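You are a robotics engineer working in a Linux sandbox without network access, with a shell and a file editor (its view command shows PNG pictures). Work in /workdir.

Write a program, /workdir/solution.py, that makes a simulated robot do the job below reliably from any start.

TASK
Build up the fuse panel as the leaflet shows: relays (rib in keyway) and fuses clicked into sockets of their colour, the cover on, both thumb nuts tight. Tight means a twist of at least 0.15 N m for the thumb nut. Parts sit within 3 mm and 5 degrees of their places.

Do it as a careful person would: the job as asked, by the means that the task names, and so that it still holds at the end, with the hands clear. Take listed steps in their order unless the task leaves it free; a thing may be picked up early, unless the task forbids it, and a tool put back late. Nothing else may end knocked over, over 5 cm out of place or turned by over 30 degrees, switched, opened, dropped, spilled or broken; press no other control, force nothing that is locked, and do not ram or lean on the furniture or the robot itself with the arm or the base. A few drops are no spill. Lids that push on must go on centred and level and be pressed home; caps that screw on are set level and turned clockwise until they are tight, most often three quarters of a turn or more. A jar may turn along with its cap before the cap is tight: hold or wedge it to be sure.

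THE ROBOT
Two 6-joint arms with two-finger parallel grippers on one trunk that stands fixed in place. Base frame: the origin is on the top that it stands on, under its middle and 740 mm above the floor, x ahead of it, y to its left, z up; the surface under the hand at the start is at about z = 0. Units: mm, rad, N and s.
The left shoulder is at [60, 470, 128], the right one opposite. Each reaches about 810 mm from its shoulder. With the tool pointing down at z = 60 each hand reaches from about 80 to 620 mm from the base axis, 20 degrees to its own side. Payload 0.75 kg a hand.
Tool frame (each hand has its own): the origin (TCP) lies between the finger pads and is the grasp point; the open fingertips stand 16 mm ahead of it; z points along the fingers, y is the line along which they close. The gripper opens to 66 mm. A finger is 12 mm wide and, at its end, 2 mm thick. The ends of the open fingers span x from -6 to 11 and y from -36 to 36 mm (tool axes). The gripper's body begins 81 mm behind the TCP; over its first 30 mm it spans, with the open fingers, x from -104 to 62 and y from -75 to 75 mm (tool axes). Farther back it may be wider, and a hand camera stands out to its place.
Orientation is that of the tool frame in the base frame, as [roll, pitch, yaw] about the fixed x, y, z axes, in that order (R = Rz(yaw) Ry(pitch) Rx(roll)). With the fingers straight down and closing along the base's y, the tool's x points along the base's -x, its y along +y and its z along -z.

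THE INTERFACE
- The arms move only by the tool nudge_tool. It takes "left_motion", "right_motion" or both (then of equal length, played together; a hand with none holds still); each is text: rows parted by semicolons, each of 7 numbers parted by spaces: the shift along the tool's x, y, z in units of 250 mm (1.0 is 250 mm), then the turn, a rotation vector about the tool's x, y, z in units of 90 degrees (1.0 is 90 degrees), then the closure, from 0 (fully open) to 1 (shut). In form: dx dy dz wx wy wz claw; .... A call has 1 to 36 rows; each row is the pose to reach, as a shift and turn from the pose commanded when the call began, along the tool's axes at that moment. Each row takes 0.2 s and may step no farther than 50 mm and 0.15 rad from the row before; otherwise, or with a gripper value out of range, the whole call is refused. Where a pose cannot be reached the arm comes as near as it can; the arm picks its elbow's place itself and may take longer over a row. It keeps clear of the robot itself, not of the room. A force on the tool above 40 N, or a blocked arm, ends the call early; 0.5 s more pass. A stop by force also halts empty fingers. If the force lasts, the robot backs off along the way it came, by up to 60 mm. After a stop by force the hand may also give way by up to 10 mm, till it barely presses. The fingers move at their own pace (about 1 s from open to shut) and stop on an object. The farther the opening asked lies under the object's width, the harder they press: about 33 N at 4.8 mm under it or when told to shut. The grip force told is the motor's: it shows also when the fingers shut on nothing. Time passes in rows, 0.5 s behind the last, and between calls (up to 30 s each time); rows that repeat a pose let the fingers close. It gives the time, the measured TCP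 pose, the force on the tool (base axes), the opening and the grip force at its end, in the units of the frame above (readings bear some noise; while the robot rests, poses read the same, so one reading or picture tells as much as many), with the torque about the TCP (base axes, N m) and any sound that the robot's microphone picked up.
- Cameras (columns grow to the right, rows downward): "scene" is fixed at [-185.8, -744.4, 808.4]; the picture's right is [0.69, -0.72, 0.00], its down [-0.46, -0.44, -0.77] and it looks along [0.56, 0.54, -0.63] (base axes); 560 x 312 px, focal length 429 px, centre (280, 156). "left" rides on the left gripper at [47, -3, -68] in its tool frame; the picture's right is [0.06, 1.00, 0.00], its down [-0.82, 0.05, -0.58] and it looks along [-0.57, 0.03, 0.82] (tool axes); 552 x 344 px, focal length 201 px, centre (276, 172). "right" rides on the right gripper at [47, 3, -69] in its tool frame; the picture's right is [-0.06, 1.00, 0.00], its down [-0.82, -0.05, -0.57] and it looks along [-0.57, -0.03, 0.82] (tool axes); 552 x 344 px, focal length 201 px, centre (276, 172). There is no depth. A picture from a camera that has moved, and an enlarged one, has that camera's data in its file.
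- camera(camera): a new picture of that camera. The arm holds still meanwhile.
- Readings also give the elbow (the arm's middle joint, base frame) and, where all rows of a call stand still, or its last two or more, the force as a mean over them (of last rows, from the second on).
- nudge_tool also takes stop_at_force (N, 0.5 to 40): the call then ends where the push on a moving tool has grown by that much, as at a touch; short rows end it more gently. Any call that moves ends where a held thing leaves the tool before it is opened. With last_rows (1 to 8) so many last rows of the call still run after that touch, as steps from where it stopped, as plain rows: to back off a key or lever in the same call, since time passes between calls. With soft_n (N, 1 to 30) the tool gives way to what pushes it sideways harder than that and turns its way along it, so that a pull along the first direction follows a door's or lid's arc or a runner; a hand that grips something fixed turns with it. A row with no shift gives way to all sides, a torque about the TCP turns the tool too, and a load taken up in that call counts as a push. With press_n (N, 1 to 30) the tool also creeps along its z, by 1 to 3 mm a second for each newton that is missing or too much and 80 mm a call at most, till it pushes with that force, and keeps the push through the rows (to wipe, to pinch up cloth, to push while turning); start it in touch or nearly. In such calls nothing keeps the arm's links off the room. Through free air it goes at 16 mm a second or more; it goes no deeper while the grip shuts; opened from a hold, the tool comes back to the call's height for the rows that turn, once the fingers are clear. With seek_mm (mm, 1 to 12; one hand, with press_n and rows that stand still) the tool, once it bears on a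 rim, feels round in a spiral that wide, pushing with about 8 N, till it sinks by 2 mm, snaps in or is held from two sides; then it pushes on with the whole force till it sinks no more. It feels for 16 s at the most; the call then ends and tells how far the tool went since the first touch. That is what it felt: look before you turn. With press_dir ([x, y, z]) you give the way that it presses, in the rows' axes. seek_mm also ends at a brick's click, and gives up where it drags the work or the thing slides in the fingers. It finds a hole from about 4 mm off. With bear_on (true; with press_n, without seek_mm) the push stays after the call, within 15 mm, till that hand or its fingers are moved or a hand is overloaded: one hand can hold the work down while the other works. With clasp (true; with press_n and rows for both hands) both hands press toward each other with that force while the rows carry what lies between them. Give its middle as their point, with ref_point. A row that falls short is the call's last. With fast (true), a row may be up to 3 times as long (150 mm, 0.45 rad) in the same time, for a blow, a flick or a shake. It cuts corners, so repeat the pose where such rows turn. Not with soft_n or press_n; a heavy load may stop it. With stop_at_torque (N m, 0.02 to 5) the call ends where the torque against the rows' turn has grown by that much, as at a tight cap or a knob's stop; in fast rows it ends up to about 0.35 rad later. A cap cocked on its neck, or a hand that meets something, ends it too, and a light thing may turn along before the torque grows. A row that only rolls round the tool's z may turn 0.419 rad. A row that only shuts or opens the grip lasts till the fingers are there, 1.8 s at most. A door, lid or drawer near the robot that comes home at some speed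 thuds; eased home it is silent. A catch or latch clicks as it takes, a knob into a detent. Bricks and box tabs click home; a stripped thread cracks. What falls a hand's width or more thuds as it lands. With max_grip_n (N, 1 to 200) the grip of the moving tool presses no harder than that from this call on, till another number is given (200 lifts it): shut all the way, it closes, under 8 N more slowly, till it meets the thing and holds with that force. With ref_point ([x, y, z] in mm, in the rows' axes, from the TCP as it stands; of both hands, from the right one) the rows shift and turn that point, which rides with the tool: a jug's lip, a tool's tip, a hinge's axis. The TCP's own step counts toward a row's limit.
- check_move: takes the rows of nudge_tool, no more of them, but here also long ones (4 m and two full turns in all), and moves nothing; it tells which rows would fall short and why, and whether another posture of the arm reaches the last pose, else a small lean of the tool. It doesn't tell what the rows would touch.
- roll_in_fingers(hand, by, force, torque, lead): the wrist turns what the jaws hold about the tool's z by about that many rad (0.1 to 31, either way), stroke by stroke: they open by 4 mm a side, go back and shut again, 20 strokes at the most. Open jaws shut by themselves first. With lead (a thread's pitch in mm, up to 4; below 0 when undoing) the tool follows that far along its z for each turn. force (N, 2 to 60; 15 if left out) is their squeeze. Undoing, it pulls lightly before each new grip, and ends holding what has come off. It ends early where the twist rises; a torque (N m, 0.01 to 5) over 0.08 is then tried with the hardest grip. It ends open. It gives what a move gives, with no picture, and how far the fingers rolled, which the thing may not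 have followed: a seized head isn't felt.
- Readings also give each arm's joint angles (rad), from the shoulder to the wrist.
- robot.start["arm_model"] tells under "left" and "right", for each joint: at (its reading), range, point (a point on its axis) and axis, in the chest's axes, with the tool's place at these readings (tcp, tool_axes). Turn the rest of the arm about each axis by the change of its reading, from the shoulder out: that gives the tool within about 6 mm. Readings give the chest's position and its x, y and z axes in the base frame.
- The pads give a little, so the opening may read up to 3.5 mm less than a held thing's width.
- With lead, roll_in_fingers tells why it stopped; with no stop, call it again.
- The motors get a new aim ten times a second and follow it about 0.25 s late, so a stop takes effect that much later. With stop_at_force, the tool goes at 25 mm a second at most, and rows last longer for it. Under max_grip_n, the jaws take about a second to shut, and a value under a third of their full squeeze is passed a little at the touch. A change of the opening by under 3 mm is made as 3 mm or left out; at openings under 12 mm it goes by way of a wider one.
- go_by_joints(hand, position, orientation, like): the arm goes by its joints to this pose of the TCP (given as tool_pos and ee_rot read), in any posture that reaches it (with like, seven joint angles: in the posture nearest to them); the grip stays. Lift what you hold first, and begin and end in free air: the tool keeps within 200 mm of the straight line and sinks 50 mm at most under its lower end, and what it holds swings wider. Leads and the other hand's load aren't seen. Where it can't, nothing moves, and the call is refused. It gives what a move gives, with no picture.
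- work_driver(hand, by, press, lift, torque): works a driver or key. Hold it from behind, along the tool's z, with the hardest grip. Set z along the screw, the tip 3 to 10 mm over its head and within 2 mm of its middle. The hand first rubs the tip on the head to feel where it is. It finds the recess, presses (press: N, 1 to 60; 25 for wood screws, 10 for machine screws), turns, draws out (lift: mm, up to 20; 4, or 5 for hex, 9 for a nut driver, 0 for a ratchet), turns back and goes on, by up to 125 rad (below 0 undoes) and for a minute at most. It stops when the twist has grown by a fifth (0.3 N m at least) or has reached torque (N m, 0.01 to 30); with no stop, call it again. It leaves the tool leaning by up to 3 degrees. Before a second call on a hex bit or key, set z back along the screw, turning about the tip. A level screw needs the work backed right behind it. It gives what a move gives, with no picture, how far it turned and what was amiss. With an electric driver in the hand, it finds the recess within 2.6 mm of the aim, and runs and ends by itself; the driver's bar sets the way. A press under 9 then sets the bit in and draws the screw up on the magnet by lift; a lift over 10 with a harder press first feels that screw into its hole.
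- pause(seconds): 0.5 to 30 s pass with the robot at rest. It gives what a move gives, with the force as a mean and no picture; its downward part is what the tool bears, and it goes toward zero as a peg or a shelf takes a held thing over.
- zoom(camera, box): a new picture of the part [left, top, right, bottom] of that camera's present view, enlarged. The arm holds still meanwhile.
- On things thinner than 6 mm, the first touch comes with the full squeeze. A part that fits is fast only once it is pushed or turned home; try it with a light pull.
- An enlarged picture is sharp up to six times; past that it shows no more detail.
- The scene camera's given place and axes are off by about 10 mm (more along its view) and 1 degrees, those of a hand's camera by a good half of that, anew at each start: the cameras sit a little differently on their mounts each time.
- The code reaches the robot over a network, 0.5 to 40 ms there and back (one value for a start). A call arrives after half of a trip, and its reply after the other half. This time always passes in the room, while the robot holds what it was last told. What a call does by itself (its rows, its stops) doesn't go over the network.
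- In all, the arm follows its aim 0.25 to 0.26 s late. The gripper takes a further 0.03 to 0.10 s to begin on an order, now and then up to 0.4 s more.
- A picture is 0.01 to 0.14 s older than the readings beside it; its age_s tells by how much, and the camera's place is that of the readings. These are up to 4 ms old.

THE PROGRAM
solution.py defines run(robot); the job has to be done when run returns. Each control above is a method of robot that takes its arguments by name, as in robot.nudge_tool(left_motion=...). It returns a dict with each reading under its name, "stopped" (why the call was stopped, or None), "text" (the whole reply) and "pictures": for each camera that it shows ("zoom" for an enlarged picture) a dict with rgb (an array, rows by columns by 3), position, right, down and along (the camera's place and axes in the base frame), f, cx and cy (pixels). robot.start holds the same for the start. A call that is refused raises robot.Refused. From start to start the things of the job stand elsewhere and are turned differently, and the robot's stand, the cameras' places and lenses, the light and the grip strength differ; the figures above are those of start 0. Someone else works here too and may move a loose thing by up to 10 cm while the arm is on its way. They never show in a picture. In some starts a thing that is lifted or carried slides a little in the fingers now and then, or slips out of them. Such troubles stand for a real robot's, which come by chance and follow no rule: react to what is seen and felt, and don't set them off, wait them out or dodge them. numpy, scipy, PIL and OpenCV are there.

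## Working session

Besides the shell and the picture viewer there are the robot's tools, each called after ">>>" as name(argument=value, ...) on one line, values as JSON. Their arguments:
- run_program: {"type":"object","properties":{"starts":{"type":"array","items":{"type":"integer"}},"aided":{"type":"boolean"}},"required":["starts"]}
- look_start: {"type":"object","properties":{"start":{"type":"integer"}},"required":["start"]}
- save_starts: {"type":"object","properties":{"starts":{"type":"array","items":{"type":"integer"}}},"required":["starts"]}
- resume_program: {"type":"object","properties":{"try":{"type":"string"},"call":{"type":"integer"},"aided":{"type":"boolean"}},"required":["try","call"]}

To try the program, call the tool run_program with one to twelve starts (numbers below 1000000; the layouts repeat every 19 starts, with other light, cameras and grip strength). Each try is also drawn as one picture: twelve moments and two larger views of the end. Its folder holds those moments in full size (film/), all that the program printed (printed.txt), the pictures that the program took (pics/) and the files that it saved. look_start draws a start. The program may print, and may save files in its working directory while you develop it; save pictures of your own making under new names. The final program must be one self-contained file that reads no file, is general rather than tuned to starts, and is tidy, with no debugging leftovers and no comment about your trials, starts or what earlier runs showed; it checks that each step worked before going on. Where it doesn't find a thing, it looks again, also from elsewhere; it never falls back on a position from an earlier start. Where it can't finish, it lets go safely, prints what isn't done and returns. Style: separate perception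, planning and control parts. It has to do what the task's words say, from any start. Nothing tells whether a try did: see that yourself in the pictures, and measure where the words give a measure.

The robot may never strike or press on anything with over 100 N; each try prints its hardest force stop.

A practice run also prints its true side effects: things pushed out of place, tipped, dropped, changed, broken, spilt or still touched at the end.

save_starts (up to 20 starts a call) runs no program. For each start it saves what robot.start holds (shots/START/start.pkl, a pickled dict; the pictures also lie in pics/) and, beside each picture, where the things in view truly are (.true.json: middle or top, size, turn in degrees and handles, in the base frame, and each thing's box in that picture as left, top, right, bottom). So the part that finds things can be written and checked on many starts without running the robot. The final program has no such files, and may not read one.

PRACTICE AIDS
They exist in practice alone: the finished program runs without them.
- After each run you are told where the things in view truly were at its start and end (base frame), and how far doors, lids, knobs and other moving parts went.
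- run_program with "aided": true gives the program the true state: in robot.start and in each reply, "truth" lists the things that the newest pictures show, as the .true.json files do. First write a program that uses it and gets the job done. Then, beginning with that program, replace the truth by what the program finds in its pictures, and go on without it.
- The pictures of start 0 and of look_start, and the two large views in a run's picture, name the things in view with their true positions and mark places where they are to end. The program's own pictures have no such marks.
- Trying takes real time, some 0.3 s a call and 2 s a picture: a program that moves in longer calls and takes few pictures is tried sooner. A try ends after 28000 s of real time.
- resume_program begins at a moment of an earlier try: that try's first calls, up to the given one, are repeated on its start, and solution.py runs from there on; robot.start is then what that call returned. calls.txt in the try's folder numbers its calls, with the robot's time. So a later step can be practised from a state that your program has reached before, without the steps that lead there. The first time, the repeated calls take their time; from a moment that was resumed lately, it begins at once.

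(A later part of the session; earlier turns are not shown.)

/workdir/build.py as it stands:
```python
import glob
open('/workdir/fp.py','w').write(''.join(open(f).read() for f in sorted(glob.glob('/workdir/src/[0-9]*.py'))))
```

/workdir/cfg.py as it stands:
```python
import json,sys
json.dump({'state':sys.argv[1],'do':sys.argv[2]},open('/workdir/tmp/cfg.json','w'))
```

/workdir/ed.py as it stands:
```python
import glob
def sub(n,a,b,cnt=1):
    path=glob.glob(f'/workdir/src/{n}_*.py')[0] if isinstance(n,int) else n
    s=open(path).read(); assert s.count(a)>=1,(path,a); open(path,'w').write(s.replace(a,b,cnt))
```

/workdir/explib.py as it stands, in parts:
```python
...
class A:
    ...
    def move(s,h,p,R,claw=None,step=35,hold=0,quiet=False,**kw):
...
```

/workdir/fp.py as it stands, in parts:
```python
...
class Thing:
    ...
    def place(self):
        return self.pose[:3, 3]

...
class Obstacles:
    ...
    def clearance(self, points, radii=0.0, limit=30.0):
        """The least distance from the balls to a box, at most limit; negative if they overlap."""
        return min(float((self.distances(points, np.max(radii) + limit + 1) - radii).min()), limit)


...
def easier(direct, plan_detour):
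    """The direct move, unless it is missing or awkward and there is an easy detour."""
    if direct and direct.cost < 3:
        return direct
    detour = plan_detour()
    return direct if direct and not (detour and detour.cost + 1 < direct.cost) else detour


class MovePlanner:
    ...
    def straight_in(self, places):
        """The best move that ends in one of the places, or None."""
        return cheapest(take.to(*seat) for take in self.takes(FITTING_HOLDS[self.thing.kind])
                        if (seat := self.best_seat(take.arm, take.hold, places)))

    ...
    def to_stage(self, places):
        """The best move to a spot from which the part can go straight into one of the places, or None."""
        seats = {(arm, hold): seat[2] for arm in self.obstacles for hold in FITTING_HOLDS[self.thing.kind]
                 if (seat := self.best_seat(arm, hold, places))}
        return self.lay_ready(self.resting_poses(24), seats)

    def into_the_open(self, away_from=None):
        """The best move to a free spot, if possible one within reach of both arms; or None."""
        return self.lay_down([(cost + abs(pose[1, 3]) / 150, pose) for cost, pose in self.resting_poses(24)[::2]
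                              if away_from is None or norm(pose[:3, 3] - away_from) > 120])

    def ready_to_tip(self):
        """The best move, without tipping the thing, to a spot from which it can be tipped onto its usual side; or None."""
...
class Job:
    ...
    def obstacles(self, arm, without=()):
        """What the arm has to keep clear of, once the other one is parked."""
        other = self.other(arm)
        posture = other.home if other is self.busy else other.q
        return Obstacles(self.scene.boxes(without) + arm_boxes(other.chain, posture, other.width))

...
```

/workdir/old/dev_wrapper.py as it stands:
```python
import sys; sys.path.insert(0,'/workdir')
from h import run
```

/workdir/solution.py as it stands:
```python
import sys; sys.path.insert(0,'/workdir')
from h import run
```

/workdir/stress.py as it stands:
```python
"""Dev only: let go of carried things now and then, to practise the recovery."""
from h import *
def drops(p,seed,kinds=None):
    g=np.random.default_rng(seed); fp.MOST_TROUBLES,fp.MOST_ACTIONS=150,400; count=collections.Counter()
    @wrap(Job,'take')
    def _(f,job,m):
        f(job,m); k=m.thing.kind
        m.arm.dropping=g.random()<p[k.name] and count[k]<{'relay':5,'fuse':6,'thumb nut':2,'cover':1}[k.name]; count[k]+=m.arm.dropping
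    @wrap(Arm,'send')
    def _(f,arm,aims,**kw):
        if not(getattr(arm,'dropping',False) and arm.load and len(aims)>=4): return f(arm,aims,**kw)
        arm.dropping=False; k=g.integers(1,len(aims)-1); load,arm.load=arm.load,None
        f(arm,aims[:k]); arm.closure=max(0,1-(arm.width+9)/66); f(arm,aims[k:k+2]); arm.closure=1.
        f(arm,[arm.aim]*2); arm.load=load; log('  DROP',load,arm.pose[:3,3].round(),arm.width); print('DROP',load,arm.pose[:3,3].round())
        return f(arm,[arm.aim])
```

```bash
cd /workdir && grep -n "\.axis" hooks.py fuzz*.py dev.py | head -3; PYTHONPATH=. python3 - <<'E'
from ed import sub
sub(8,"        if not move.hold.least_width - 3.5 < arm.width < move.hold.width + 1.5:","        if not (-3.5 if move.place else -5) < arm.width - move.hold.width < 1.5:  # a pad may pass beside a relay's rib")
sub(7,'''        self.axis, self.width, self.least_width, self.cost = axis, np.ptp(along), np.ptp(kind.body @ axis), cost
''','''        self.width, self.cost = np.ptp(along), cost
''')
E
python3 build.py; sed -n 60,68p runs/051_start205/log.txt; sed -n 117,165p runs/051_start206/log.txt | cut -c1-170; cat hooks.py
```

```text
346   update 1.7s ['orf 0.92 [439 164   5]', 'whr 0.87 [412 223  14]', 'grf 0.81 [423 275   4]', 'ref 0.65 [481 269   4]'] missing []
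346  take white relay [412. 223.  14.] left cost 2.5 open 45 tilt 52 -> [90. 80. 12.]
350   hover 0.39 dz -0.0 [-0.3 -0.  -3.3] [ 0.  -3.7 -0.2]
351    settle x0 [ 0.4 -1.   0.5] F [ 0.8 -0.1  1.7]
360    settle x8 [-4.3 -1.9 -2.6] F [ 2.3 -1.9 -2.5]
361   TROUBLE the fingers missed the white relay [409. 225.  14.]
362 == placed sim 489 wall 371
362  take orange fuse [439. 164.   5.] left cost 1.5 open 43 tilt 52 -> [130. 100.  11.]
366   hover 0.58 dz -0.0 [ 0.   0.2 -2.9] [-3.7  0.   0.1]
555   update 0.2s [] missing ['blue relay', 'dark thumb nut']
577   EXAMINE 2.4s 5v dark thumb nut  [430. 240.   6.] [0. 0. 1.] 0.00 -> ['odd 0.91 [431. 241.   6.] [-0.    0.01 -1.  ]']
577 == advance sim 837 wall 621
577  take dark thumb nut [431. 241.   6.] left cost -0.2 open 38 tilt 0 -> [430. 200.   6.]
581    settle x0 [ 0.2 -0.8  0.8] F [ 0.3 -0.4  2.3]
583    settle x1 [ 0.1 -0.6  0.3] F [-5.1  1.5  2.1]
584    shut 22.4
585   width 22.4
589    settle x1 [ 0.1  0.4 -1.3] F [ 2.3 -1.6  0.2]
592 == advance sim 879 wall 661
596   update 1.2s ['yef 0.86 [342 199   5]'] missing ['blue relay', 'dark thumb nut']
618   EXAMINE 2.3s 5v dark thumb nut  [430. 200.   6.] [0. 0. 1.] 0.00 -> ['odd 0.90 [431. 201.   6.] [-0.    0.01 -1.  ]']
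618 == advance sim 917 wall 687
618  take dark thumb nut [431. 201.   6.] left cost 0.0 open 38 tilt 1 -> [430. 240.   6.]
622    settle x0 [0.9 0.2 0.6] F [ 0.7 -0.6  1.2]
627    settle x4 [-0.2  0.5  0.3] F [-2.7  2.6 -0.9]
628    shut 22.7
629   width 22.7
633    settle x1 [-0.4  0.6 -1.5] F [ 2.8 -2.  -0.5]
636 == advance sim 952 wall 721
640   update 0.5s ['yef 0.91 [342 198   5]'] missing ['blue relay', 'dark thumb nut']
660   EXAMINE 2.2s 5v dark thumb nut  [430. 240.   6.] [0. 0. 1.] 0.00 -> ['odd 0.92 [431. 241.   6.] [ 0.    0.01 -1.  ]']
660 == advance sim 981 wall 742
660  take dark thumb nut [431. 241.   6.] left cost 2.6 open 38 tilt 52 -> [  90. -180.   12.]
665    settle x1 [ 0.3 -1.2 -0.3] F [-0.1  0.1  1.7]
670    settle x4 [-0.1 -0.9  0.7] F [-1.8  0.4  7.7]
671    shut 22.4
672   width 22.4
675    settle x0 [-0.8 -0.2  1.2] F [-0.3 -1.6  1.7]
678 == advance sim 1009 wall 763
684   update 0.8s ['dat 0.45 [  89 -181   12]'] missing ['blue relay']
704   EXAMINE 2.2s 5v dark thumb nut known [  89. -181.   12.] [0. 1. 0.] 0.45 -> []
724   EXAMINE 2.3s 5v dark thumb nut  [  90. -180.   12.] [0. 0. 1.] 0.00 -> ['odd 0.68 [  88. -181.   12.] [ 0.    1.   -0.03]']
724 == advance sim 1072 wall 808
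724  take dark thumb nut [  88. -181.   12.] right cost 0.2 open 38 tilt 2 -> [ 170. -140.   12.]
729    settle x1 [ 0.5  0.4 -0.6] F [0.6 0.6 1.4]
732    settle x2 [ 0.3  0.1 -0.9] F [ 0.3  2.5 -0.9]
733    shut 23.0
734   width 23.0
738    settle x1 [-0.3  1.2  0.4] F [-0.3  1.   1.6]
741 == advance sim 1099 wall 831
745   update 0.9s ['dat 0.87 [ 199 -143   10]', 'blr 0.86 [173 -97  14]'] missing []
766   EXAMINE 2.7s 5v dark thumb nut known [ 199. -143.   10.] [ 0. -0.  1.] 0.87 -> ['same 0.87 [ 199. -143.   10.] [ 0. -0.  1.]']
766 == park sim 1138 wall 859
from h import *
def install():
    @wrap(Job,'attempt')
    def _(f,job,step,*a):
        save(job,f'state{R[0].n:04d}.pkl',R[0].n); log(f'== {step.__name__} sim {R[0].t:.0f} wall {time.time()-T0:.0f}')
        return f(job,step,*a)
    @wrap(Trouble,'__init__')
    def _(f,s,*a): log('  TROUBLE',a[0],*[x.place.round() for x in a[1:]]); return f(s,*a)
    @wrap(Scene,'update')
    def _(f,sc,views,close=False):
        t=time.time(); keep(f'upd{R[0].n:04d}',([small(v) for v in views],sc,close)) if len(views)<3 else 0
        f(sc,views,close)
        if len(views)<3:
            for v in views: snap(v,sc.things+sc.fixtures,'update')
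        seen=[t for t in sc.things if max(v.shows(t.place) for v in views)>.5]
        log(f'  update {time.time()-t:.1f}s',[f'{t.colour[:2]}{t.kind.name[0]} {t.score:.2f} {t.place.round().astype(int)}' for t in seen],'missing',[f'{c} {k.name}' for c,k in sc.missing(sc.things)])
    @wrap(Scene,'examine')
    def _(f,sc,views,suspect):
        t=time.time(); keep(f'exa{R[0].n:04d}',([small(v) for v in views],sc,suspect)); known=suspect in sc.things; f(sc,views,suspect)
        near=[x for x in sc.things if x.sort==suspect.sort and norm((x.place-suspect.place)[:2])<115]
        snap(views[0],near,'exam')
        log(f'  EXAMINE {time.time()-t:.1f}s {len(views)}v',suspect,'known' if known else '',suspect.place.round(),suspect.pose[2,:3].round(1),f'{suspect.score:.2f}','->',[f"{'same' if x is suspect else 'odd' if x.odd else 'other'} {x.score:.2f} {x.place.round()} {x.pose[2,:3].round(2)}" for x in near])
    @wrap(fp,'find_again')
    def _(f,view,thing,*a):
        r=f(view,thing,*a); snap(view,[r or thing],f'hover {r.score:.2f}' if r else 'hover NONE'); log(f'  hover {r.score:.2f} dz {r.place[2]-thing.place[2]:.1f} '+rel(inv(thing.pose)@r.pose) if r else '  hover NONE'); keep(f'hov{R[0].n:04d}',(small(view),thing)); return r
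    @wrap(HandFit,'__init__')
    def _(f,fit,views,thing):
        f(fit,views,thing); g,s,grip=fit.pose,fit.share,thing.pose; snap(views[-1],[Thing(thing.kind,'',views[-1].tool@g)],f'hand {s:.2f}'); log(f'  hand {s:.2f}',rel(inv(grip)@g))
        keep(f'hand{R[0].n:04d}',([small(v) for v in views],thing,grip))
    @wrap(fp,'fit_labels')
    def _(f,views,guess,reaches,*a):
        r=f(views,guess,reaches,*a)
        if len(reaches)==4: snap(views[0],[],f'sight {r.matched}',r.pose); log(f'  labels {r.matched} {r.share:.2f}',rel(inv(guess)@r.pose))
        return r
    @wrap(Job,'take')
    def _(f,job,m):
        T=m.thing.pose@m.hold.tool
        log(f' take {m.thing} {m.thing.place.round()} {m.arm.side} cost {m.cost:.1f} open {m.opening:.0f} tilt {np.degrees(np.arccos(-T[2,2])):.0f} ->',m.place or (m.goal[:3,3].round() if m.goal is not None else None))
        if m.support is not None: log('  support',m.support[:3,3].round(),m.support[:3,2].round(2))
        f(job,m); log('  width',m.arm.width)
    @wrap(Arm,'grip')
    def _(f,arm,w,*a):
        f(arm,w,*a)
        if w==0: log('   shut',arm.width)
    @wrap(Arm,'settle')
    def _(f,arm,goal,*a):
        n=R[0].n; r=f(arm,goal,*a); log(f'   settle x{R[0].n-n} {(arm.pose[:3,3]-goal[:3,3]).round(1)} F {arm.force}'); return r
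    @wrap(Arm,'press')
    def _(f,arm,at,force,*a):
        r=f(arm,at,force,*a); log(f'   press {norm(force):.0f} z {at[2,3]:.1f} moved {(arm.pose[:3,3]-at[:3,3]).round(1)} F {arm.force} w {arm.width}'); return r
    for name in('push_in','lower_onto_studs','start_thread'):
        @wrap(Fitting,name)
        def _(f,s,name=name):
            r=f(s); log(' ',name,r,rel(inv(s.seat)@s.arm.pose@s.grip),'z0',s.at(0)[2,3].round(1)); return r
    for name in('insert','put_cover_on','screw_on'):
        @wrap(Job,name)
        def _(f,job,m):
            f(job,m); log('  FITTED',m.place,m.place.fast)
    @wrap(Arm,'click')
    def _(f,arm,top):
        r=f(arm,top); log('  click',arm.clicked,arm.side,'lean',np.degrees(np.arccos(-arm.pose[2,2])).round(),'off',(arm.pose-top)[:3,3].round(1)); return r
    @wrap(Arm,'rise')
    def _(f,arm,h,*a):
        p=arm.pose; r=f(arm,h,*a)
        if a: log('   rise',arm.side,h,r,(arm.pose-p)[:3,3].round(1),'F',arm.force,arm.width)
        return r
    @wrap(Arm,'work_loose')
    def _(f,arm):
        r=f(arm); log('  work_loose',r); return r
    @wrap(Arm,'roll')
    def _(f,arm,*a,**k):
        r=f(arm,*a,**k); log('   roll',round(a[0],1),arm.pose[:3,3].round(1),'q5',arm.q[5].round(3),'lag',(arm.aim-arm.read_joints())[5].round(3),arm.reading[arm.side+'_ft_torque'],'F',arm.force,arm.width); return r
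    @wrap(Arm,'withstands')
    def _(f,arm,t):
        n=R[0].n; q=arm.q[5]; r=f(arm,t); log('  withstands',r,R[0].n-n,'turned',(arm.q[5]-q).round(3),'lag',(arm.aim-arm.read_joints())[5].round(3),arm.reading[arm.side+'_ft_torque'],arm.width); return r
    @wrap(Job,'slide')
    def _(f,job,t,arm,tool,shift):
        log(' slide',t,t.place.round(),arm.side,shift.round(),'tilt',np.degrees(np.arccos(-tool[2,2])).round()); f(job,t,arm,tool,shift)
    @wrap(Job,'put_away')
    def _(f,job,arm): log(' put away',arm.load); f(job,arm)
    @wrap(Arm,'send')
    def _(f,arm,aims,**k):
        r=f(arm,aims,**k); SENDS.append((R[0].n,arm.side,arm.aim.copy(),arm.read_joints(),arm.force,np.array(arm.reading[arm.side+'_ft_torque']),arm.offsets.copy())); return r
    @wrap(Arm,'seek')
    def _(f,arm,*a):
        p=arm.pose; f(arm,*a); log('   seek moved',(arm.pose-p)[:3,3].round(1))
```

```bash
cd /workdir && grep -n -A16 "def best_move" old/fp_ctx10a.py; cat fuzz2.py; cat fz.sh; cat fuzz.py
```

```text
1933:    def best_move(self, places):
1934-        """The next move toward one of the places, or None; an awkward way straight in gives way to an easy detour."""
1935-        rack = self.scene.rack_around(self.thing)
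1936-        if rack and (supported := self.out_of_rack(rack)):
1937-            return supported
1938-        direct = self.straight_in(places)
1939-        if direct and direct.cost < 3:
1940-            return direct
1941-        detour = self.to_stage(places)
1942-        if direct and not (detour and detour.cost + 1 < direct.cost):
1943-            return direct
1944-        return detour or self.into_the_open()
1945-
1946-    def drag(self):
1947-        """How to slide the thing, with shut fingertips on its top, to where it can be taken: arm, tool pose, shift."""
1948-        place, obstacles = self.thing.place, next(iter(self.obstacles.values()))
1949-        top = np.r_[place[:2], self.thing.top]
"""Offline planner fuzz: an odd thing lies anywhere, tilted anyhow; is it got onto its usual side?"""
from fuzz import *
def scen(seed):
    s=scenario(seed)
    if s is None: return None
    job,th,places=s; g=np.random.default_rng(seed+999); sc=job.scene
    base=th.place[2]-th.rest_height
    if th.kind is NUT: R=[OVER,OVER,rot(X,np.pi/2)][g.integers(3)]; th.pose[:3,:3]=rot(Z,g.uniform(0,7))@R
    if g.random()<.5:
        ax=rot(Z,g.uniform(0,7))@X if g.random()<.3 or th.kind is NUT else th.pose[:3,np.argsort(abs(th.pose[2,:3]))[g.integers(2)]]
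        th.pose[:3,:3]=rot(ax,g.uniform(-.55,.55))@th.pose[:3,:3]
    if th.kind is NUT: th.pose=th.pose@frame(rot(Z,np.arctan2(-th.pose[2,0],th.pose[2,1])))
    th.pose[2,3]=base+th.rest_height; th.odd=True
    return job,th,places
def play2(job,th):
    sc=job.scene; hist=[]; state={}
    def take(m): sc.things.remove(m.thing); state['t']=m.thing
    def lay(arm,pose):
        t=state['t']; t.pose=pose; sc.things.append(t); hist.append(('lay' if t.lies_as_usual else 'half') if t is th else 'nb')
        if t is th and not t.lies_as_usual:
            if t.kind is NUT: t.pose=t.pose@frame(rot(Z,np.arctan2(-t.pose[2,0],t.pose[2,1])))
            k=np.argmax(abs(t.pose[2,:3])); u=t.pose[:3,k]*np.sign(t.pose[2,k]); t.pose[:3,:3]=rot(np.cross(u,Z),1.05)@t.pose[:3,:3]; t.pose[2,3]=t.rest_height
    def slide(t,arm,tool,shift): t.pose=shifted(t.pose,shift); hist.append('slide')
    job.take,job.lay,job.slide=take,lay,slide
    for _ in range(7):
        try: job.bring(th,[])
        except Trouble as e: hist.append('TROUBLE '+str(e)); break
        if hist[-1]=='lay': hist.append('IN'); break
    return hist
if __name__=='__main__':
    for seed in eval(sys.argv[1]):
        s=scen(seed)
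        if s is None: continue
        job,th,places=s; d=f'{seed} {th} up={th.pose[2,:3].round(1)} at {th.place.round().astype(int)} rel {(th.place-job.scene.panel[:3,3]).round().astype(int)}'
        t=time.time(); h=play2(job,th); print('ok ' if h[-1:]==['IN'] else 'BAD',d,h,f'{time.time()-t:.0f}s',flush=True)
export OMP_NUM_THREADS=1 OPENBLAS_NUM_THREADS=1
timeout $3 python3 fuzz.py "range($1,$2,2)" > tmp/f0.txt 2>&1 &
timeout $3 python3 fuzz.py "range($1+1,$2,2)" > tmp/f1.txt 2>&1; wait
cat tmp/f0.txt tmp/f1.txt | sed -E 's/^(ok |BAD) [0-9]+ [a-z]+ (fuse|relay|thumb nut) up=(\[[^]]*\]).*\] (\[.*\]) [0-9]+s/\2 \3 \1 \4/' | sort | uniq -c | sort -k2,6
grep -hv "^ok" tmp/f0.txt tmp/f1.txt | head -30
"""Offline planner fuzz: a needed part lies anywhere, any way up; is it got into its place?"""
from h import *
states=[sorted(glob.glob(d+'/state*.pkl'))[1] for d in sorted(glob.glob('runs/03[56]_start*'))]
def scenario(seed):
    g=np.random.default_rng(seed); job,_=load(states[seed%len(states)]); sc=job.scene
    for a in job.arms: a.load=None; a.read_joints=(lambda a=a: a.home-a.offsets)
    job.busy=None; sc.failed_tools=[]
    k=g.choice([0,0,0,1,1,2,2,4]); step=sc.steps[k]
    done=[p for s in sc.steps[:k] for p in s]+[p for p in step if g.random()<.6]
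    left=[p for p in step if p not in done] or [done.pop()]
    for p in done:
        p.filled=p.fast=True
        m=[t for t in sc.things if p.suits(t)]
        if m: sc.things.remove(m[0])
    place=left[0]; cands=[t for t in sc.things if place.suits(t)]
    if not cands: return None
    th=cands[0]
    for _ in range(2000):
        R,h,_o=th.kind.rests[g.integers(len(th.kind.rests))]
        if th.kind is FUSE and R is UP: continue
        xy=sc.panel[:2,3]+g.uniform(-1,1,2)*([170,230] if g.random()<.7 else [260,450])
        b=sc.panel_boxes()[0].beside(np.r_[xy,0]); base=PANEL_HEIGHT+4.5 if b<-5 else 0
        if base and (k==4 or g.random()<.6): continue
        th.pose=frame(rot(Z,g.uniform(0,7))@R,[*xy,h+base])
        if xy[0]<40 or min(norm(xy-a.chain.shoulder[:2]) for a in job.arms)>690: continue
        if Obstacles(sc.boxes((th,))).clearance(np.vstack([x.skin(6) for x in th.boxes()])+[0,0,.3])>0.1: break
    for t in sc.things: t.checked=True
    return job,th,[p for p in left if p.suits(th)]
def play(job,th,places):
    sc=job.scene; hist=[]; state={}
    def take(m): sc.things.remove(m.thing); state['t']=m.thing
    def lay(arm,pose): t=state['t']; t.pose=pose; sc.things.append(t); hist.append('lay' if t is th else 'nb')
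    def fit(m): hist.append('IN'); state['done']=1
    def slide(t,arm,tool,shift): t.pose=shifted(t.pose,shift); hist.append('slide')
    job.take,job.lay,job.insert,job.screw_on,job.slide=take,lay,fit,fit,slide
    job.effort=lambda t,p: t is not th
    for _ in range(7):
        try: job.fetch(places)
        except Trouble as e: hist.append('TROUBLE '+str(e)); break
        if 'done' in state: break
    return hist
if __name__=='__main__':
    for seed in eval(sys.argv[1]):
        s=scenario(seed)
        if s is None: continue
        job,th,places=s; d=f'{seed} {th} up={th.pose[2,:3].round().astype(int)} at {th.place.round().astype(int)} rel {(th.place-job.scene.panel[:3,3]).round().astype(int)}'
        t=time.time(); h=play(job,th,places); print('ok ' if h[-1:]==['IN'] else 'BAD',d,h,f'{time.time()-t:.0f}s',flush=True)
```

```bash
cd /workdir && PYTHONPATH=. python3 - <<'E'
from ed import sub
sub(7,'''        return (easier(self.straight_in(places), lambda: self.to_stage(places))
                or easier(self.into_the_open(), self.ready_to_tip))
''','''        if onward := easier(self.straight_in(places), lambda: self.to_stage(places)):
            return onward
        if self.surroundings.clearance(self.thing.place[None], 0, 40) > 30:
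            return self.into_the_open() or self.ready_to_tip()
        return easier(self.into_the_open(), self.ready_to_tip)
''')
sub(7,'''        self.thing, self.obstacles, self.scene = thing, obstacles, scene

''','''        self.thing, self.obstacles, self.scene = thing, obstacles, scene
        self.surroundings = next(iter(obstacles.values()))

''')
sub(7,'''        obstacles = next(iter(self.obstacles.values()))
        grid''','''        grid''')
sub(7,"if (clear := obstacles.clearance(spot[None], 0, 65))","if (clear := self.surroundings.clearance(spot[None], 0, 65))")
sub(7,"place, obstacles = self.thing.place, next(iter(self.obstacles.values()))","place, obstacles = self.thing.place, self.surroundings")
E
python3 build.py; export OMP_NUM_THREADS=1 OPENBLAS_NUM_THREADS=1
timeout 500 python3 fuzz2.py "range(0,100,2)" > tmp/f0.txt 2>&1 &
timeout 500 python3 fuzz2.py "range(1,100,2)" > tmp/f1.txt 2>&1; wait; cat tmp/f0.txt tmp/f1.txt | sed -E "s/^(ok |BAD).*\] (\[.*\]) [0-9]+s/\1 \2/" | sort | uniq -c; grep -h BAD tmp/f?.txt
```

```text
      1 BAD ['nb', 'slide', 'slide', 'slide', 'slide', 'slide', 'slide']
      4 ok  ['half', 'half', 'half', 'lay', 'IN']
      7 ok  ['half', 'half', 'lay', 'IN']
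     32 ok  ['half', 'lay', 'IN']
     53 ok  ['lay', 'IN']
BAD 11 white relay up=[ 0.9 -0.   0.5] at [379 -22  19] rel [ 98  78 -15] ['nb', 'slide', 'slide', 'slide', 'slide', 'slide', 'slide'] 44s
```

```bash
cd /workdir && cp fp.py old/fp_ctx13a.py && sed -i 's/fp.MOST_TROUBLES,fp.MOST_ACTIONS=150,400/fp.MOST_TROUBLES,fp.MOST_ACTIONS=75,300/' stress.py && cp old/dev_wrapper.py solution.py && python3 cfg.py '' "import stress; LIMIT[0]=4500; stress.drops({'relay':.3,'fuse':.15,'thumb nut':.5,'cover':0},int(os.getcwd().split('start')[-1])); job.build(); job.finish()"; df -h /workdir | tail -1; du -sh runs
```

```text
/dev/vda        252G   30G   52G  37% /
27G	runs
```

>>> run_program(starts=[190,192,196,197])

```text
start 190: the program ran to its end; ended at 3710 s after 2695 calls; force stops 0; side effects: none; picture: runs/052_start190/film.png
truly, at the start (base frame, mm): panel cover middle [345.0, -480.0, 29.0], turned 135.0 degrees; blue relay middle [440.0, 61.0, 14.0], turned -157.0 degrees; white relay middle [333.0, 409.0, 14.0], turned -95.0 degrees; purple relay middle [432.0, 435.0, 14.0], turned 84.0 degrees; white relay middle [546.0, 190.0, 14.0], turned -4.0 degrees; blue relay middle [569.0, 351.0, 14.0], turned 121.0 degrees; green blade fuse middle [462.0, -21.0, 5.0], turned -45.0 degrees; yellow blade fuse middle [421.0, 130.0, 5.0], turned 63.0 degrees; red blade fuse middle [489.0, 251.0, 5.0], turned -48.0 degrees; yellow blade fuse middle [168.0, -71.0, 5.0], turned -118.0 degrees; orange blade fuse middle [402.0, -1.0, 5.0], turned -36.0 degrees; blue blade fuse middle [124.0, 177.0, 5.0], turned 108.0 degrees; orange blade fuse middle [407.0, -103.0, 5.0], turned -48.0 degrees; blue blade fuse middle [268.0, 113.0, 9.0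], turned -178.0 degrees; yellow blade fuse middle [162.0, 84.0, 5.0], turned 104.0 degrees; green blade fuse middle [162.0, 301.0, 5.0], turned 10.0 degrees
truly, at the end (base frame, mm): panel cover middle [411.0, -541.0, 29.0], turned 136.0 degrees; blue relay middle [314.0, -139.0, 41.0], turned -90.0 degrees; white relay middle [315.0, -94.0, 41.0], turned -90.0 degrees; purple relay middle [314.0, -50.0, 42.0], turned -90.0 degrees; white relay middle [-37.0, -170.0, 14.0], turned -139.0 degrees; blue relay middle [314.0, 39.0, 41.0], turned -90.0 degrees; green blade fuse middle [462.0, -21.0, 5.0], turned -45.0 degrees; yellow blade fuse middle [421.0, 130.0, 5.0], turned 63.0 degrees; red blade fuse middle [489.0, 251.0, 5.0], turned -48.0 degrees; yellow blade fuse middle [168.0, -71.0, 5.0], turned -118.0 degrees; orange blade fuse middle [402.0, -1.0, 5.0], turned -36.0 degrees; blue blade fuse middle [124.0, 177.0, 5.0], turned 108.0 degrees; orange blade fuse middle [407.0, -103.0, 5.0], turned -48.0 degrees; blue blade fuse middle [268.0, 113.0, 9.0], turned -178.0 degrees; yellow blade fuse middle [162.0, 84.0, 5.0], turned 104.0 degrees; green blade fuse middle [162.0, 301.0, 5.0], turned 10.0 degrees
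Trouble: the purple relay slipped from the fingers.
DROP purple relay [147.  42. 116.]
Trouble: the purple relay slipped from the fingers.
Trouble: the white relay slipped from the fingers.
DROP white relay [ 133. -143.   66.]
Trouble: the white relay slipped from the fingers.
Trouble: the fingers missed the white relay.
DROP white relay [ 345. -178.  126.]
Trouble: the white relay slipped from the fingers.
DROP white relay [ 117. -174.   95.]
Trouble: the white relay slipped from the fingers.
DROP white relay [ 159. -141.  101.]
Trouble: the white relay slipped from the fingers.
Trouble: the rib of the white relay is on another side.
Trouble: the white relay does not lie as expected.
Trouble: the white relay does not lie as expected.
Not done: white relay in row 1, place 4 from the right; blue fuse in row 2, place 1 from the right; orange fuse in row 2, place 2 from the right; yellow fuse in row 2, place 3 from the right; red fuse in row 2, place 4 from the right; yellow fuse in row 2, place 5 from the right; green fuse in row 2, place 6 from the right; green fuse in row 3, place 1 from the right; red fuse in row 3, place 2 from the right; green fuse in row 3, place 3 from the right; yellow fuse in row 3, place 4 from the right; blue fuse in row 3, place 5 from the right; orange fuse in row 3, place 6 from the right; cover; right thumb nut; left thumb nut.
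calls 2695 sim 3710 wall 3002 in calls 2354 pics 691

start 192: the program ran to its end; ended at 5020 s after 3659 calls; force stops 0; side effects: none; picture: runs/052_start192/film.png
truly, at the start (base frame, mm): panel cover middle [337.0, -384.0, 29.0], turned 127.0 degrees; blue relay middle [418.0, 277.0, 14.0], turned 56.0 degrees; white relay middle [371.0, 511.0, 14.0], turned 162.0 degrees; purple relay middle [270.0, 561.0, 14.0], turned 97.0 degrees; white relay middle [538.0, 466.0, 14.0], turned -99.0 degrees; blue relay middle [442.0, 173.0, 14.0], turned -104.0 degrees; green blade fuse middle [432.0, 124.0, 5.0], turned 120.0 degrees; yellow blade fuse middle [459.0, 537.0, 5.0], turned 160.0 degrees; red blade fuse middle [241.0, 245.0, 5.0], turned 75.0 degrees; yellow blade fuse middle [420.0, 59.0, 5.0], turned 17.0 degrees; orange blade fuse middle [51.0, 141.0, 5.0], turned 82.0 degrees; blue blade fuse middle [384.0, 109.0, 5.0], turned -127.0 degrees; orange blade fuse middle [384.0, -92.0, 5.0], turned -92.0 degrees; blue blade fuse middle [496.0, 405.0, 5.0], turned -171.0 degrees; yellow blade fuse middle [442.0, 346.0, 5.0], turned -8.0 degrees; green blade fuse middle [428.0, 227.0, 5.0], turned -96.0 degrees
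truly, at the end (base frame, mm): panel cover middle [337.0, -384.0, 29.0], turned 127.0 degrees; blue relay middle [314.0, -39.0, 42.0], turned -90.0 degrees; white relay middle [314.0, 6.0, 41.0], turned -90.0 degrees; purple relay middle [25.0, -61.0, 18.0], turned -161.0 degrees; white relay middle [314.0, 94.0, 41.0], turned -90.0 degrees; blue relay middle [314.0, 139.0, 41.0], turned -90.0 degrees; green blade fuse middle [432.0, 124.0, 5.0], turned 120.0 degrees; yellow blade fuse middle [459.0, 537.0, 5.0], turned 160.0 degrees; red blade fuse middle [241.0, 245.0, 5.0], turned 75.0 degrees; yellow blade fuse middle [420.0, 59.0, 5.0], turned 17.0 degrees; orange blade fuse middle [51.0, 141.0, 5.0], turned 82.0 degrees; blue blade fuse middle [384.0, 109.0, 5.0], turned -127.0 degrees; orange blade fuse middle [384.0, -92.0, 5.0], turned -92.0 degrees; yellow blade fuse middle [442.0, 346.0, 5.0], turned -8.0 degrees; green blade fuse middle [428.0, 227.0, 5.0], turned -96.0 degrees; red blade fuse middle [9.0, 229.0, 5.0], turned 85.0 degrees
DROP white relay [225. 194. 115.]
Trouble: the white relay slipped from the fingers.
DROP purple relay [273. 489. 121.]
Trouble: the purple relay slipped from the fingers.
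Trouble: the rib of the purple relay is on another side.
Trouble: the purple relay does not lie as expected.
DROP purple relay [209. -30. 120.]
Trouble: the purple relay slipped from the fingers.
DROP white relay [186. 123.  99.]
Trouble: the white relay slipped from the fingers.
DROP white relay [298.  91. 103.]
Trouble: the white relay slipped from the fingers.
Not done: purple relay in row 1, place 3 from the right; blue fuse in row 2, place 1 from the right; orange fuse in row 2, place 2 from the right; yellow fuse in row 2, place 3 from the right; red fuse in row 2, place 4 from the right; yellow fuse in row 2, place 5 from the right; green fuse in row 2, place 6 from the right; green fuse in row 3, place 1 from the right; red fuse in row 3, place 2 from the right; green fuse in row 3, place 3 from the right; yellow fuse in row 3, place 4 from the right; blue fuse in row 3, place 5 from the right; orange fuse in row 3, place 6 from the right; cover; right thumb nut; left thumb nut.
calls 3659 sim 5020 wall 3661 in calls 3120 pics 941

start 196: the program ran to its end; ended at 3044 s after 2172 calls; force stops 0; side effects: none; picture: runs/052_start196/film.png
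truly, at the start (base frame, mm): panel cover middle [422.0, -480.0, 29.0], turned -164.0 degrees; blue relay middle [296.0, 376.0, 14.0], turned -143.0 degrees; white relay middle [431.0, 207.0, 14.0], turned 102.0 degrees; purple relay middle [450.0, 26.0, 14.0], turned 79.0 degrees; white relay middle [651.0, 211.0, 14.0], turned -115.0 degrees; blue relay middle [72.0, 130.0, 14.0], turned -146.0 degrees; green blade fuse middle [427.0, 161.0, 5.0], turned 178.0 degrees; yellow blade fuse middle [231.0, 62.0, 5.0], turned 138.0 degrees; red blade fuse middle [558.0, 196.0, 5.0], turned -107.0 degrees; yellow blade fuse middle [140.0, -104.0, 5.0], turned -165.0 degrees; orange blade fuse middle [406.0, 374.0, 5.0], turned 51.0 degrees; blue blade fuse middle [59.0, 246.0, 5.0], turned -62.0 degrees; orange blade fuse middle [423.0, 87.0, 5.0], turned 18.0 degrees; blue blade fuse middle [84.0, 20.0, 5.0], turned -125.0 degrees; yellow blade fuse middle [143.0, 294.0, 5.0], turned -15.0 degrees; green blade fuse middle [158.0, 27.0, 5.0], turned 162.0 degrees
truly, at the end (base frame, mm): panel cover middle [274.0, -100.0, 59.0], turned -90.0 degrees; blue relay middle [314.0, -189.0, 42.0], turned -90.0 degrees; white relay middle [314.0, -145.0, 41.0], turned -90.0 degrees; purple relay middle [314.0, -100.0, 41.0], turned -90.0 degrees; white relay middle [314.0, -56.0, 42.0], turned -90.0 degrees; blue relay middle [314.0, -11.0, 41.0], turned -90.0 degrees; green blade fuse middle [264.0, -7.0, 39.0], turned 90.0 degrees; yellow blade fuse middle [226.0, -82.0, 38.0], turned 90.0 degrees; red blade fuse middle [264.0, -81.0, 39.0], turned 90.0 degrees; orange blade fuse middle [226.0, -7.0, 38.0], turned 90.0 degrees; orange blade fuse middle [264.0, -156.0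, 39.0], turned 90.0 degrees; yellow blade fuse middle [264.0, -45.0, 39.0], turned 90.0 degrees; red blade fuse middle [226.0, -156.0, 39.0], turned -90.0 degrees; green blade fuse middle [226.0, -119.0, 39.0], turned 90.0 degrees; thumb nut middle [275.0, 24.0, 77.0], turned -153.0 degrees; thumb nut middle [275.0, -224.0, 77.0], turned -93.0 degrees
Trouble: the blue relay does not lie as expected.
DROP blue relay [179. 157. 117.]
Trouble: the blue relay slipped from the fingers.
DROP blue relay [60. 72. 58.]
Trouble: the blue relay slipped from the fingers.
DROP purple relay [139.  94. 113.]
Trouble: the purple relay slipped from the fingers.
DROP green fuse [236. -10.  99.]
Trouble: the green fuse slipped from the fingers.
DROP blue fuse [142. -80.  70.]
Trouble: the blue fuse slipped from the fingers.
DROP blue fuse [227. -68. 114.]
Trouble: the blue fuse slipped from the fingers.
DROP blue fuse [429.  17.  84.]
Trouble: the blue fuse slipped from the fingers.
DROP red fuse [325. -83. 102.]
Trouble: the red fuse slipped from the fingers.
DROP red fuse [ 275. -155.  104.]
Trouble: the red fuse slipped from the fingers.
The fuse panel is built up.
calls 2172 sim 3044 wall 2443 in calls 2164 pics 274

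start 197: the program ran to its end; ended at 4118 s after 3138 calls; force stops 0; side effects: none; picture: runs/052_start197/film.png
truly, at the start (base frame, mm): panel cover middle [331.0, -376.0, 29.0], turned -168.0 degrees; blue relay middle [518.0, 247.0, 14.0], turned 101.0 degrees; white relay middle [494.0, 399.0, 14.0], turned -54.0 degrees; purple relay middle [476.0, 15.0, 14.0], turned -37.0 degrees; white relay middle [369.0, 396.0, 14.0], turned 45.0 degrees; blue relay middle [62.0, 293.0, 14.0], turned -21.0 degrees; green blade fuse middle [290.0, 105.0, 10.0], turned 78.0 degrees; yellow blade fuse middle [110.0, 7.0, 5.0], turned -99.0 degrees; red blade fuse middle [123.0, -77.0, 5.0], turned -153.0 degrees; yellow blade fuse middle [429.0, 114.0, 5.0], turned 49.0 degrees; orange blade fuse middle [283.0, 416.0, 5.0], turned 145.0 degrees; blue blade fuse middle [436.0, -56.0, 5.0], turned 58.0 degrees; orange blade fuse middle [149.0, 87.0, 5.0], turned 45.0 degrees; blue blade fuse middle [40.0, 146.0, 5.0], turned 141.0 degrees; yellow blade fuse middle [258.0, 119.0, 5.0], turned -112.0 degrees; green blade fuse middle [207.0, 438.0, 5.0], turned -56.0 degrees
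truly, at the end (base frame, mm): panel cover middle [274.0, -51.0, 59.0], turned -90.0 degrees; blue relay middle [315.0, -139.0, 41.0], turned -90.0 degrees; white relay middle [314.0, -95.0, 42.0], turned -90.0 degrees; purple relay middle [314.0, -50.0, 41.0], turned -90.0 degrees; white relay middle [314.0, -6.0, 41.0], turned -90.0 degrees; blue relay middle [314.0, 39.0, 41.0], turned -90.0 degrees; green blade fuse middle [226.0, -143.0, 39.0], turned 90.0 degrees; yellow blade fuse middle [264.0, 6.0, 39.0], turned 90.0 degrees; orange blade fuse middle [264.0, -106.0, 39.0], turned -90.0 degrees; yellow blade fuse middle [226.0, -32.0, 39.0], turned 90.0 degrees; green blade fuse middle [226.0, -68.0, 39.0], turned 90.0 degrees; relay carrier middle [330.0, 325.0, 10.0], turned -90.0 degrees; fuse carrier middle [295.0, 206.0, 10.0], turned -90.0 degrees
DROP blue relay [255. 141.  79.]
Trouble: the blue relay slipped from the fingers.
DROP blue relay [251. 119. 128.]
Trouble: the blue relay slipped from the fingers.
DROP blue relay [295. 123.  97.]
Trouble: the blue relay slipped from the fingers.
DROP blue relay [246. 134. 140.]
Trouble: the blue relay slipped from the fingers.
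DROP orange fuse [147. 339.  87.]
Trouble: the orange fuse slipped from the fingers.
DROP red fuse [125. -92. 108.]
Trouble: the red fuse slipped from the fingers.
DROP red fuse [ 135. -117.   58.]
Trouble: the red fuse slipped from the fingers.
DROP blue fuse [196.   9. 102.]
Trouble: the blue fuse slipped from the fingers.
DROP dark thumb nut [336. -32. 139.]
Trouble: the dark thumb nut slipped from the fingers.
Trouble: the right thumb nut is not on its stud.
Trouble: the dark thumb nut does not lie as expected.
Not done: right thumb nut.
calls 3138 sim 4118 wall 3429 in calls 2827 pics 616
```

```bash
cd /workdir; n=$(grep -n "DROP dark" runs/052_start197/log.txt | head -1 | cut -d: -f1); tail -n +$((n-8)) runs/052_start197/log.txt | cut -c1-200 | grep -v "settle" | head -130
```

```text
1962   update 0.3s ['dat 0.90 [ 442 -124   10]'] missing []
1962 == advance sim 2662 wall 2140
1962  take dark thumb nut [ 442. -124.   10.] right cost 0.4 open 38 tilt 0 -> right thumb nut
1966   hover 0.77 dz 0.0 [ 0.2 -0.1  0. ] [0.  0.  2.2]
1970    shut 22.6
1971   width 22.6
1975   DROP dark thumb nut [336. -32. 139.] 0.0
1976   TROUBLE the dark thumb nut slipped from the fingers [336. -32. 127.]
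1977 == advance sim 2686 wall 2159
1982   update 2.9s [] missing []
1982 == advance sim 2692 wall 2166
1989    roll -3.5 [ 273.5 -172.1   94.4] q5 -2.547 lag -0.005 [0.01, -0.04, 0.03] F [1.1 1.5 0. ] 38.4
1992    shut 5.3
1994   TROUBLE the right thumb nut is not on its stud [ 274. -172.   81.]
1995 == advance sim 2716 wall 2181
1999   update 0.2s [] missing ['dark thumb nut']
2004   update 1.9s ['dat 0.61 [ 54 194  12]'] missing []
2026   EXAMINE 0.2s 5v dark thumb nut known [ 54. 194.  12.] [-0.  1.  0.] 0.61 -> ['same 0.61 [ 54. 194.  12.] [-0.  1.  0.]']
2026 == advance sim 2756 wall 2210
2030   update 0.7s ['dat 0.90 [419  29  10]'] missing []
2030 == advance sim 2761 wall 2215
2030  take dark thumb nut [419.  29.  10.] left cost 0.4 open 38 tilt 0 -> left thumb nut
2034   hover 0.72 dz -0.0 [ 0.2 -0.5 -0. ] [ 0.  -0.1 -2.1]
2045    shut 22.6
2046   width 22.6
2054   hand 0.63 [0.1 0.2 1.6] [-0.  -3.7  0. ]
2055   labels 36 0.59 [ 0.2 -0.1 -0.1] [-0. -0. -0.]
2067    seek moved [-0.5 -0.5 -3.1]
2069    roll 1.0 [274.4  76.6  92.8] q5 -1.599 lag 0.007 [0.16, 0.21, 0.01] F [ 0.9 -0.5  5.4] 22.4
2071    roll 4.1 [275.5  76.2  90.6] q5 2.497 lag 0.011 [0.13, 0.03, 0.05] F [ 2.9 -4.5  4.9] 22.4
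2072    press 14 z 90.6 moved [ 0.  -0.   0.1] F [ -2.5   3.8 -14.2] w 22.4
2073    press 0 z 90.7 moved [ 0.2  0.1 -0.1] F [ 0.7 -2.   0.4] w 22.4
2073   start_thread True [-0.7 -1.3 -6.8] [ 5.2  0.9 67.6] z0 97.4
2076    roll -5.0 [276.1  76.7  90.4] q5 -2.539 lag -0.009 [-0.05, -0.07, -0.04] F [-1.   0.8 -0.3] 38.4
2079    shut 23.2
2081    roll 5.1 [274.5  76.   91.7] q5 2.543 lag 0.007 [0.02, -0.02, 0.05] F [ 0.5 -0.8  3.2] 23.2
2084    roll -5.1 [274.8  76.   91.8] q5 -2.546 lag -0.005 [0.04, -0.05, -0.01] F [ 1.5 -0.8  0.1] 38.2
2087    shut 23.2
2089    roll 5.1 [274.7  76.1  91.4] q5 2.536 lag 0.01 [-0.03, -0.01, 0.01] F [ 1.4 -1.9  0.2] 23.2
2092    roll -5.1 [275.   75.8  91.2] q5 -2.535 lag -0.008 [0.06, -0.01, -0.01] F [ 0.2 -0.8 -0.2] 38.2
2096    shut 22.6
2098    roll 5.1 [275.3  75.8  91. ] q5 2.536 lag 0.01 [0.1, 0.02, 0.01] F [ 0.9 -1.   2.5] 22.6
2101    roll -5.1 [274.7  75.1  91.2] q5 -2.535 lag -0.005 [-0.1, -0.03, -0.02] F [-1.3  1.  -0.6] 37.6
2105    shut 23.2
2107    roll 5.1 [274.2  76.8  91. ] q5 2.543 lag 0.006 [0.08, 0.0, 0.04] F [ 0.6 -1.1  2.9] 23.2
2110    roll -5.1 [274.7  75.9  91.3] q5 -2.54 lag -0.005 [0.1, 0.03, -0.03] F [ 1.2 -0.7  0.9] 38.2
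2113    shut 23.2
2115    roll 5.1 [275.4  75.8  92.3] q5 2.535 lag 0.009 [0.01, 0.07, 0.03] F [ 0.8 -2.4  2.1] 23.2
2118    roll -5.1 [275.3  76.1  92.4] q5 -2.537 lag -0.007 [-0.1, -0.06, 0.0] F [-1.   2.3 -0.2] 38.2
2122    shut 22.6
2124    roll 5.1 [274.8  76.   90.9] q5 2.531 lag 0.011 [0.0, 0.04, 0.01] F [0.7 0.7 0. ] 22.6
2127    roll -5.1 [274.5  75.7  91.4] q5 -2.541 lag -0.002 [0.09, 0.03, -0.03] F [-0.2 -0.2  0.9] 37.6
2131    shut 23.0
2133    STOP nudge_tool stopped in row 10 (left hand): the torque grew by the amount asked; the commanded pose is now the measured one
2133    roll 5.1 [274.9  76.1  91.8] q5 -0.217 lag 0.0 [0.15, 0.0, 0.02] F [-0.3  0.4  1.8] 23.0
2135    shut 22.4
2157   withstands False 24 turned 0.306 lag 0.024 [-0.03, 0.11, 0.13] 22.2
2160    roll -2.7 [274.7  76.4  91.7] q5 -2.539 lag -0.007 [-0.03, -0.09, 0.0] F [-0.1  0.6  0. ] 38.4
2166    shut 22.6
2168    STOP nudge_tool stopped in row 2 (left hand): the torque grew by the amount asked; the commanded pose is now the measured one
2168    roll 5.1 [274.2  75.8  92. ] q5 -2.481 lag 0.0 [0.01, 0.11, -0.09] F [ 1.5 -2.4  0. ] 22.6
2170    shut 22.2
2184   withstands True 16 turned 0.179 lag 0.031 [0.11, 0.12, 0.29] 22.2
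2186   FITTED left thumb nut True
2186 == advance sim 2967 wall 2427
2190   update 0.2s [] missing ['dark thumb nut']
2195   update 1.5s [] missing []
2195 == advance sim 2974 wall 2434
2199   update 0.3s [] missing ['dark thumb nut']
2204   update 0.6s [] missing ['dark thumb nut']
2209   update 1.1s [] missing ['dark thumb nut']
2214   update 1.7s [] missing ['dark thumb nut']
2214 == advance sim 3002 wall 2457
2276   update 18.5s ['dat 0.70 [ 203 -630   12]', 'dat 0.68 [150 247  12]', 'dat 0.64 [144 291  12]'] missing []
2276 == advance sim 3062 wall 2524
2282   update 0.2s [] missing []
2282 == advance sim 3092 wall 2540
2288   update 0.1s [] missing ['dark thumb nut']
2293   update 0.3s ['dat 0.63 [ 513 -320   12]'] missing []
2293 == advance sim 3103 wall 2548
2297   update 0.2s [] missing ['dark thumb nut']
2302   update 0.3s [] missing ['dark thumb nut']
2307   update 1.7s [] missing []
2307 == advance sim 3116 wall 2561
2311   update 0.2s [] missing ['dark thumb nut']
2316   update 1.9s ['dat 0.59 [475  12  10]'] missing []
2316 == advance sim 3126 wall 2569
2320   update 0.2s [] missing ['dark thumb nut']
2325   update 1.1s [] missing ['dark thumb nut']
2330   update 4.0s ['whr 0.62 [ 326 -192   14]'] missing []
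2330 == advance sim 3146 wall 2588
2334   update 1.0s [] missing ['dark thumb nut']
2339   update 1.7s ['whr 0.62 [ 326 -192   14]', 'dat 0.58 [ 42 108  12]'] missing []
2339 == advance sim 3160 wall 2600
2345   update 0.2s [] missing ['dark thumb nut']
2350   update 0.3s [] missing ['dark thumb nut']
2355   update 0.3s [] missing ['dark thumb nut']
2360   update 0.4s [] missing []
2360 == advance sim 3186 wall 2618
2364   update 0.2s [] missing ['dark thumb nut']
2369   update 0.3s [] missing ['dark thumb nut']
2374   update 0.3s [] missing ['dark thumb nut']
2379   update 0.3s [] missing ['dark thumb nut']
2379 == advance sim 3210 wall 2635
2441   update 13.2s ['dat 0.71 [ 71 202  12]', 'dat 0.70 [ 314 -652   12]', 'dat 0.64 [ 66 247  12]'] missing []
2441 == advance sim 3265 wall 2694
2445   update 0.2s [] missing []
2445 == advance sim 3286 wall 2706
2451   update 0.2s ['dat 0.64 [ 66 247  12]'] missing []
2451 == advance sim 3294 wall 2712
2455   update 0.2s [] missing ['dark thumb nut']
2460   update 0.3s [] missing ['dark thumb nut']
2465   update 1.4s [] missing ['dark thumb nut']
2470   update 0.3s [] missing ['dark thumb nut']
2470 == advance sim 3312 wall 2726
2532   update 10.5s ['dat 0.69 [152 198  12]', 'dat 0.64 [145 242  12]'] missing []
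2532 == advance sim 3366 wall 2780
2538   update 0.2s ['dat 0.64 [145 242  12]'] missing []
2538 == advance sim 3388 wall 2793
2542   update 0.2s [] missing ['dark thumb nut']
2547   update 0.4s [] missing ['dark thumb nut']
2552   update 3.7s ['whr 0.68 [368  47  14]'] missing ['dark thumb nut']
2557   update 0.4s [] missing ['dark thumb nut']
2557 == advance sim 3408 wall 2811
2619   update 15.8s ['dat 0.64 [143 236  12]', 'dat 0.64 [148 196  10]'] missing []
2619 == advance sim 3457 wall 2869
2625   update 0.4s ['dat 0.64 [143 236  12]'] missing []
2625 == advance sim 3484 wall 2884
2629   update 0.2s [] missing ['dark thumb nut']
2634   update 0.3s [] missing ['dark thumb nut']
```

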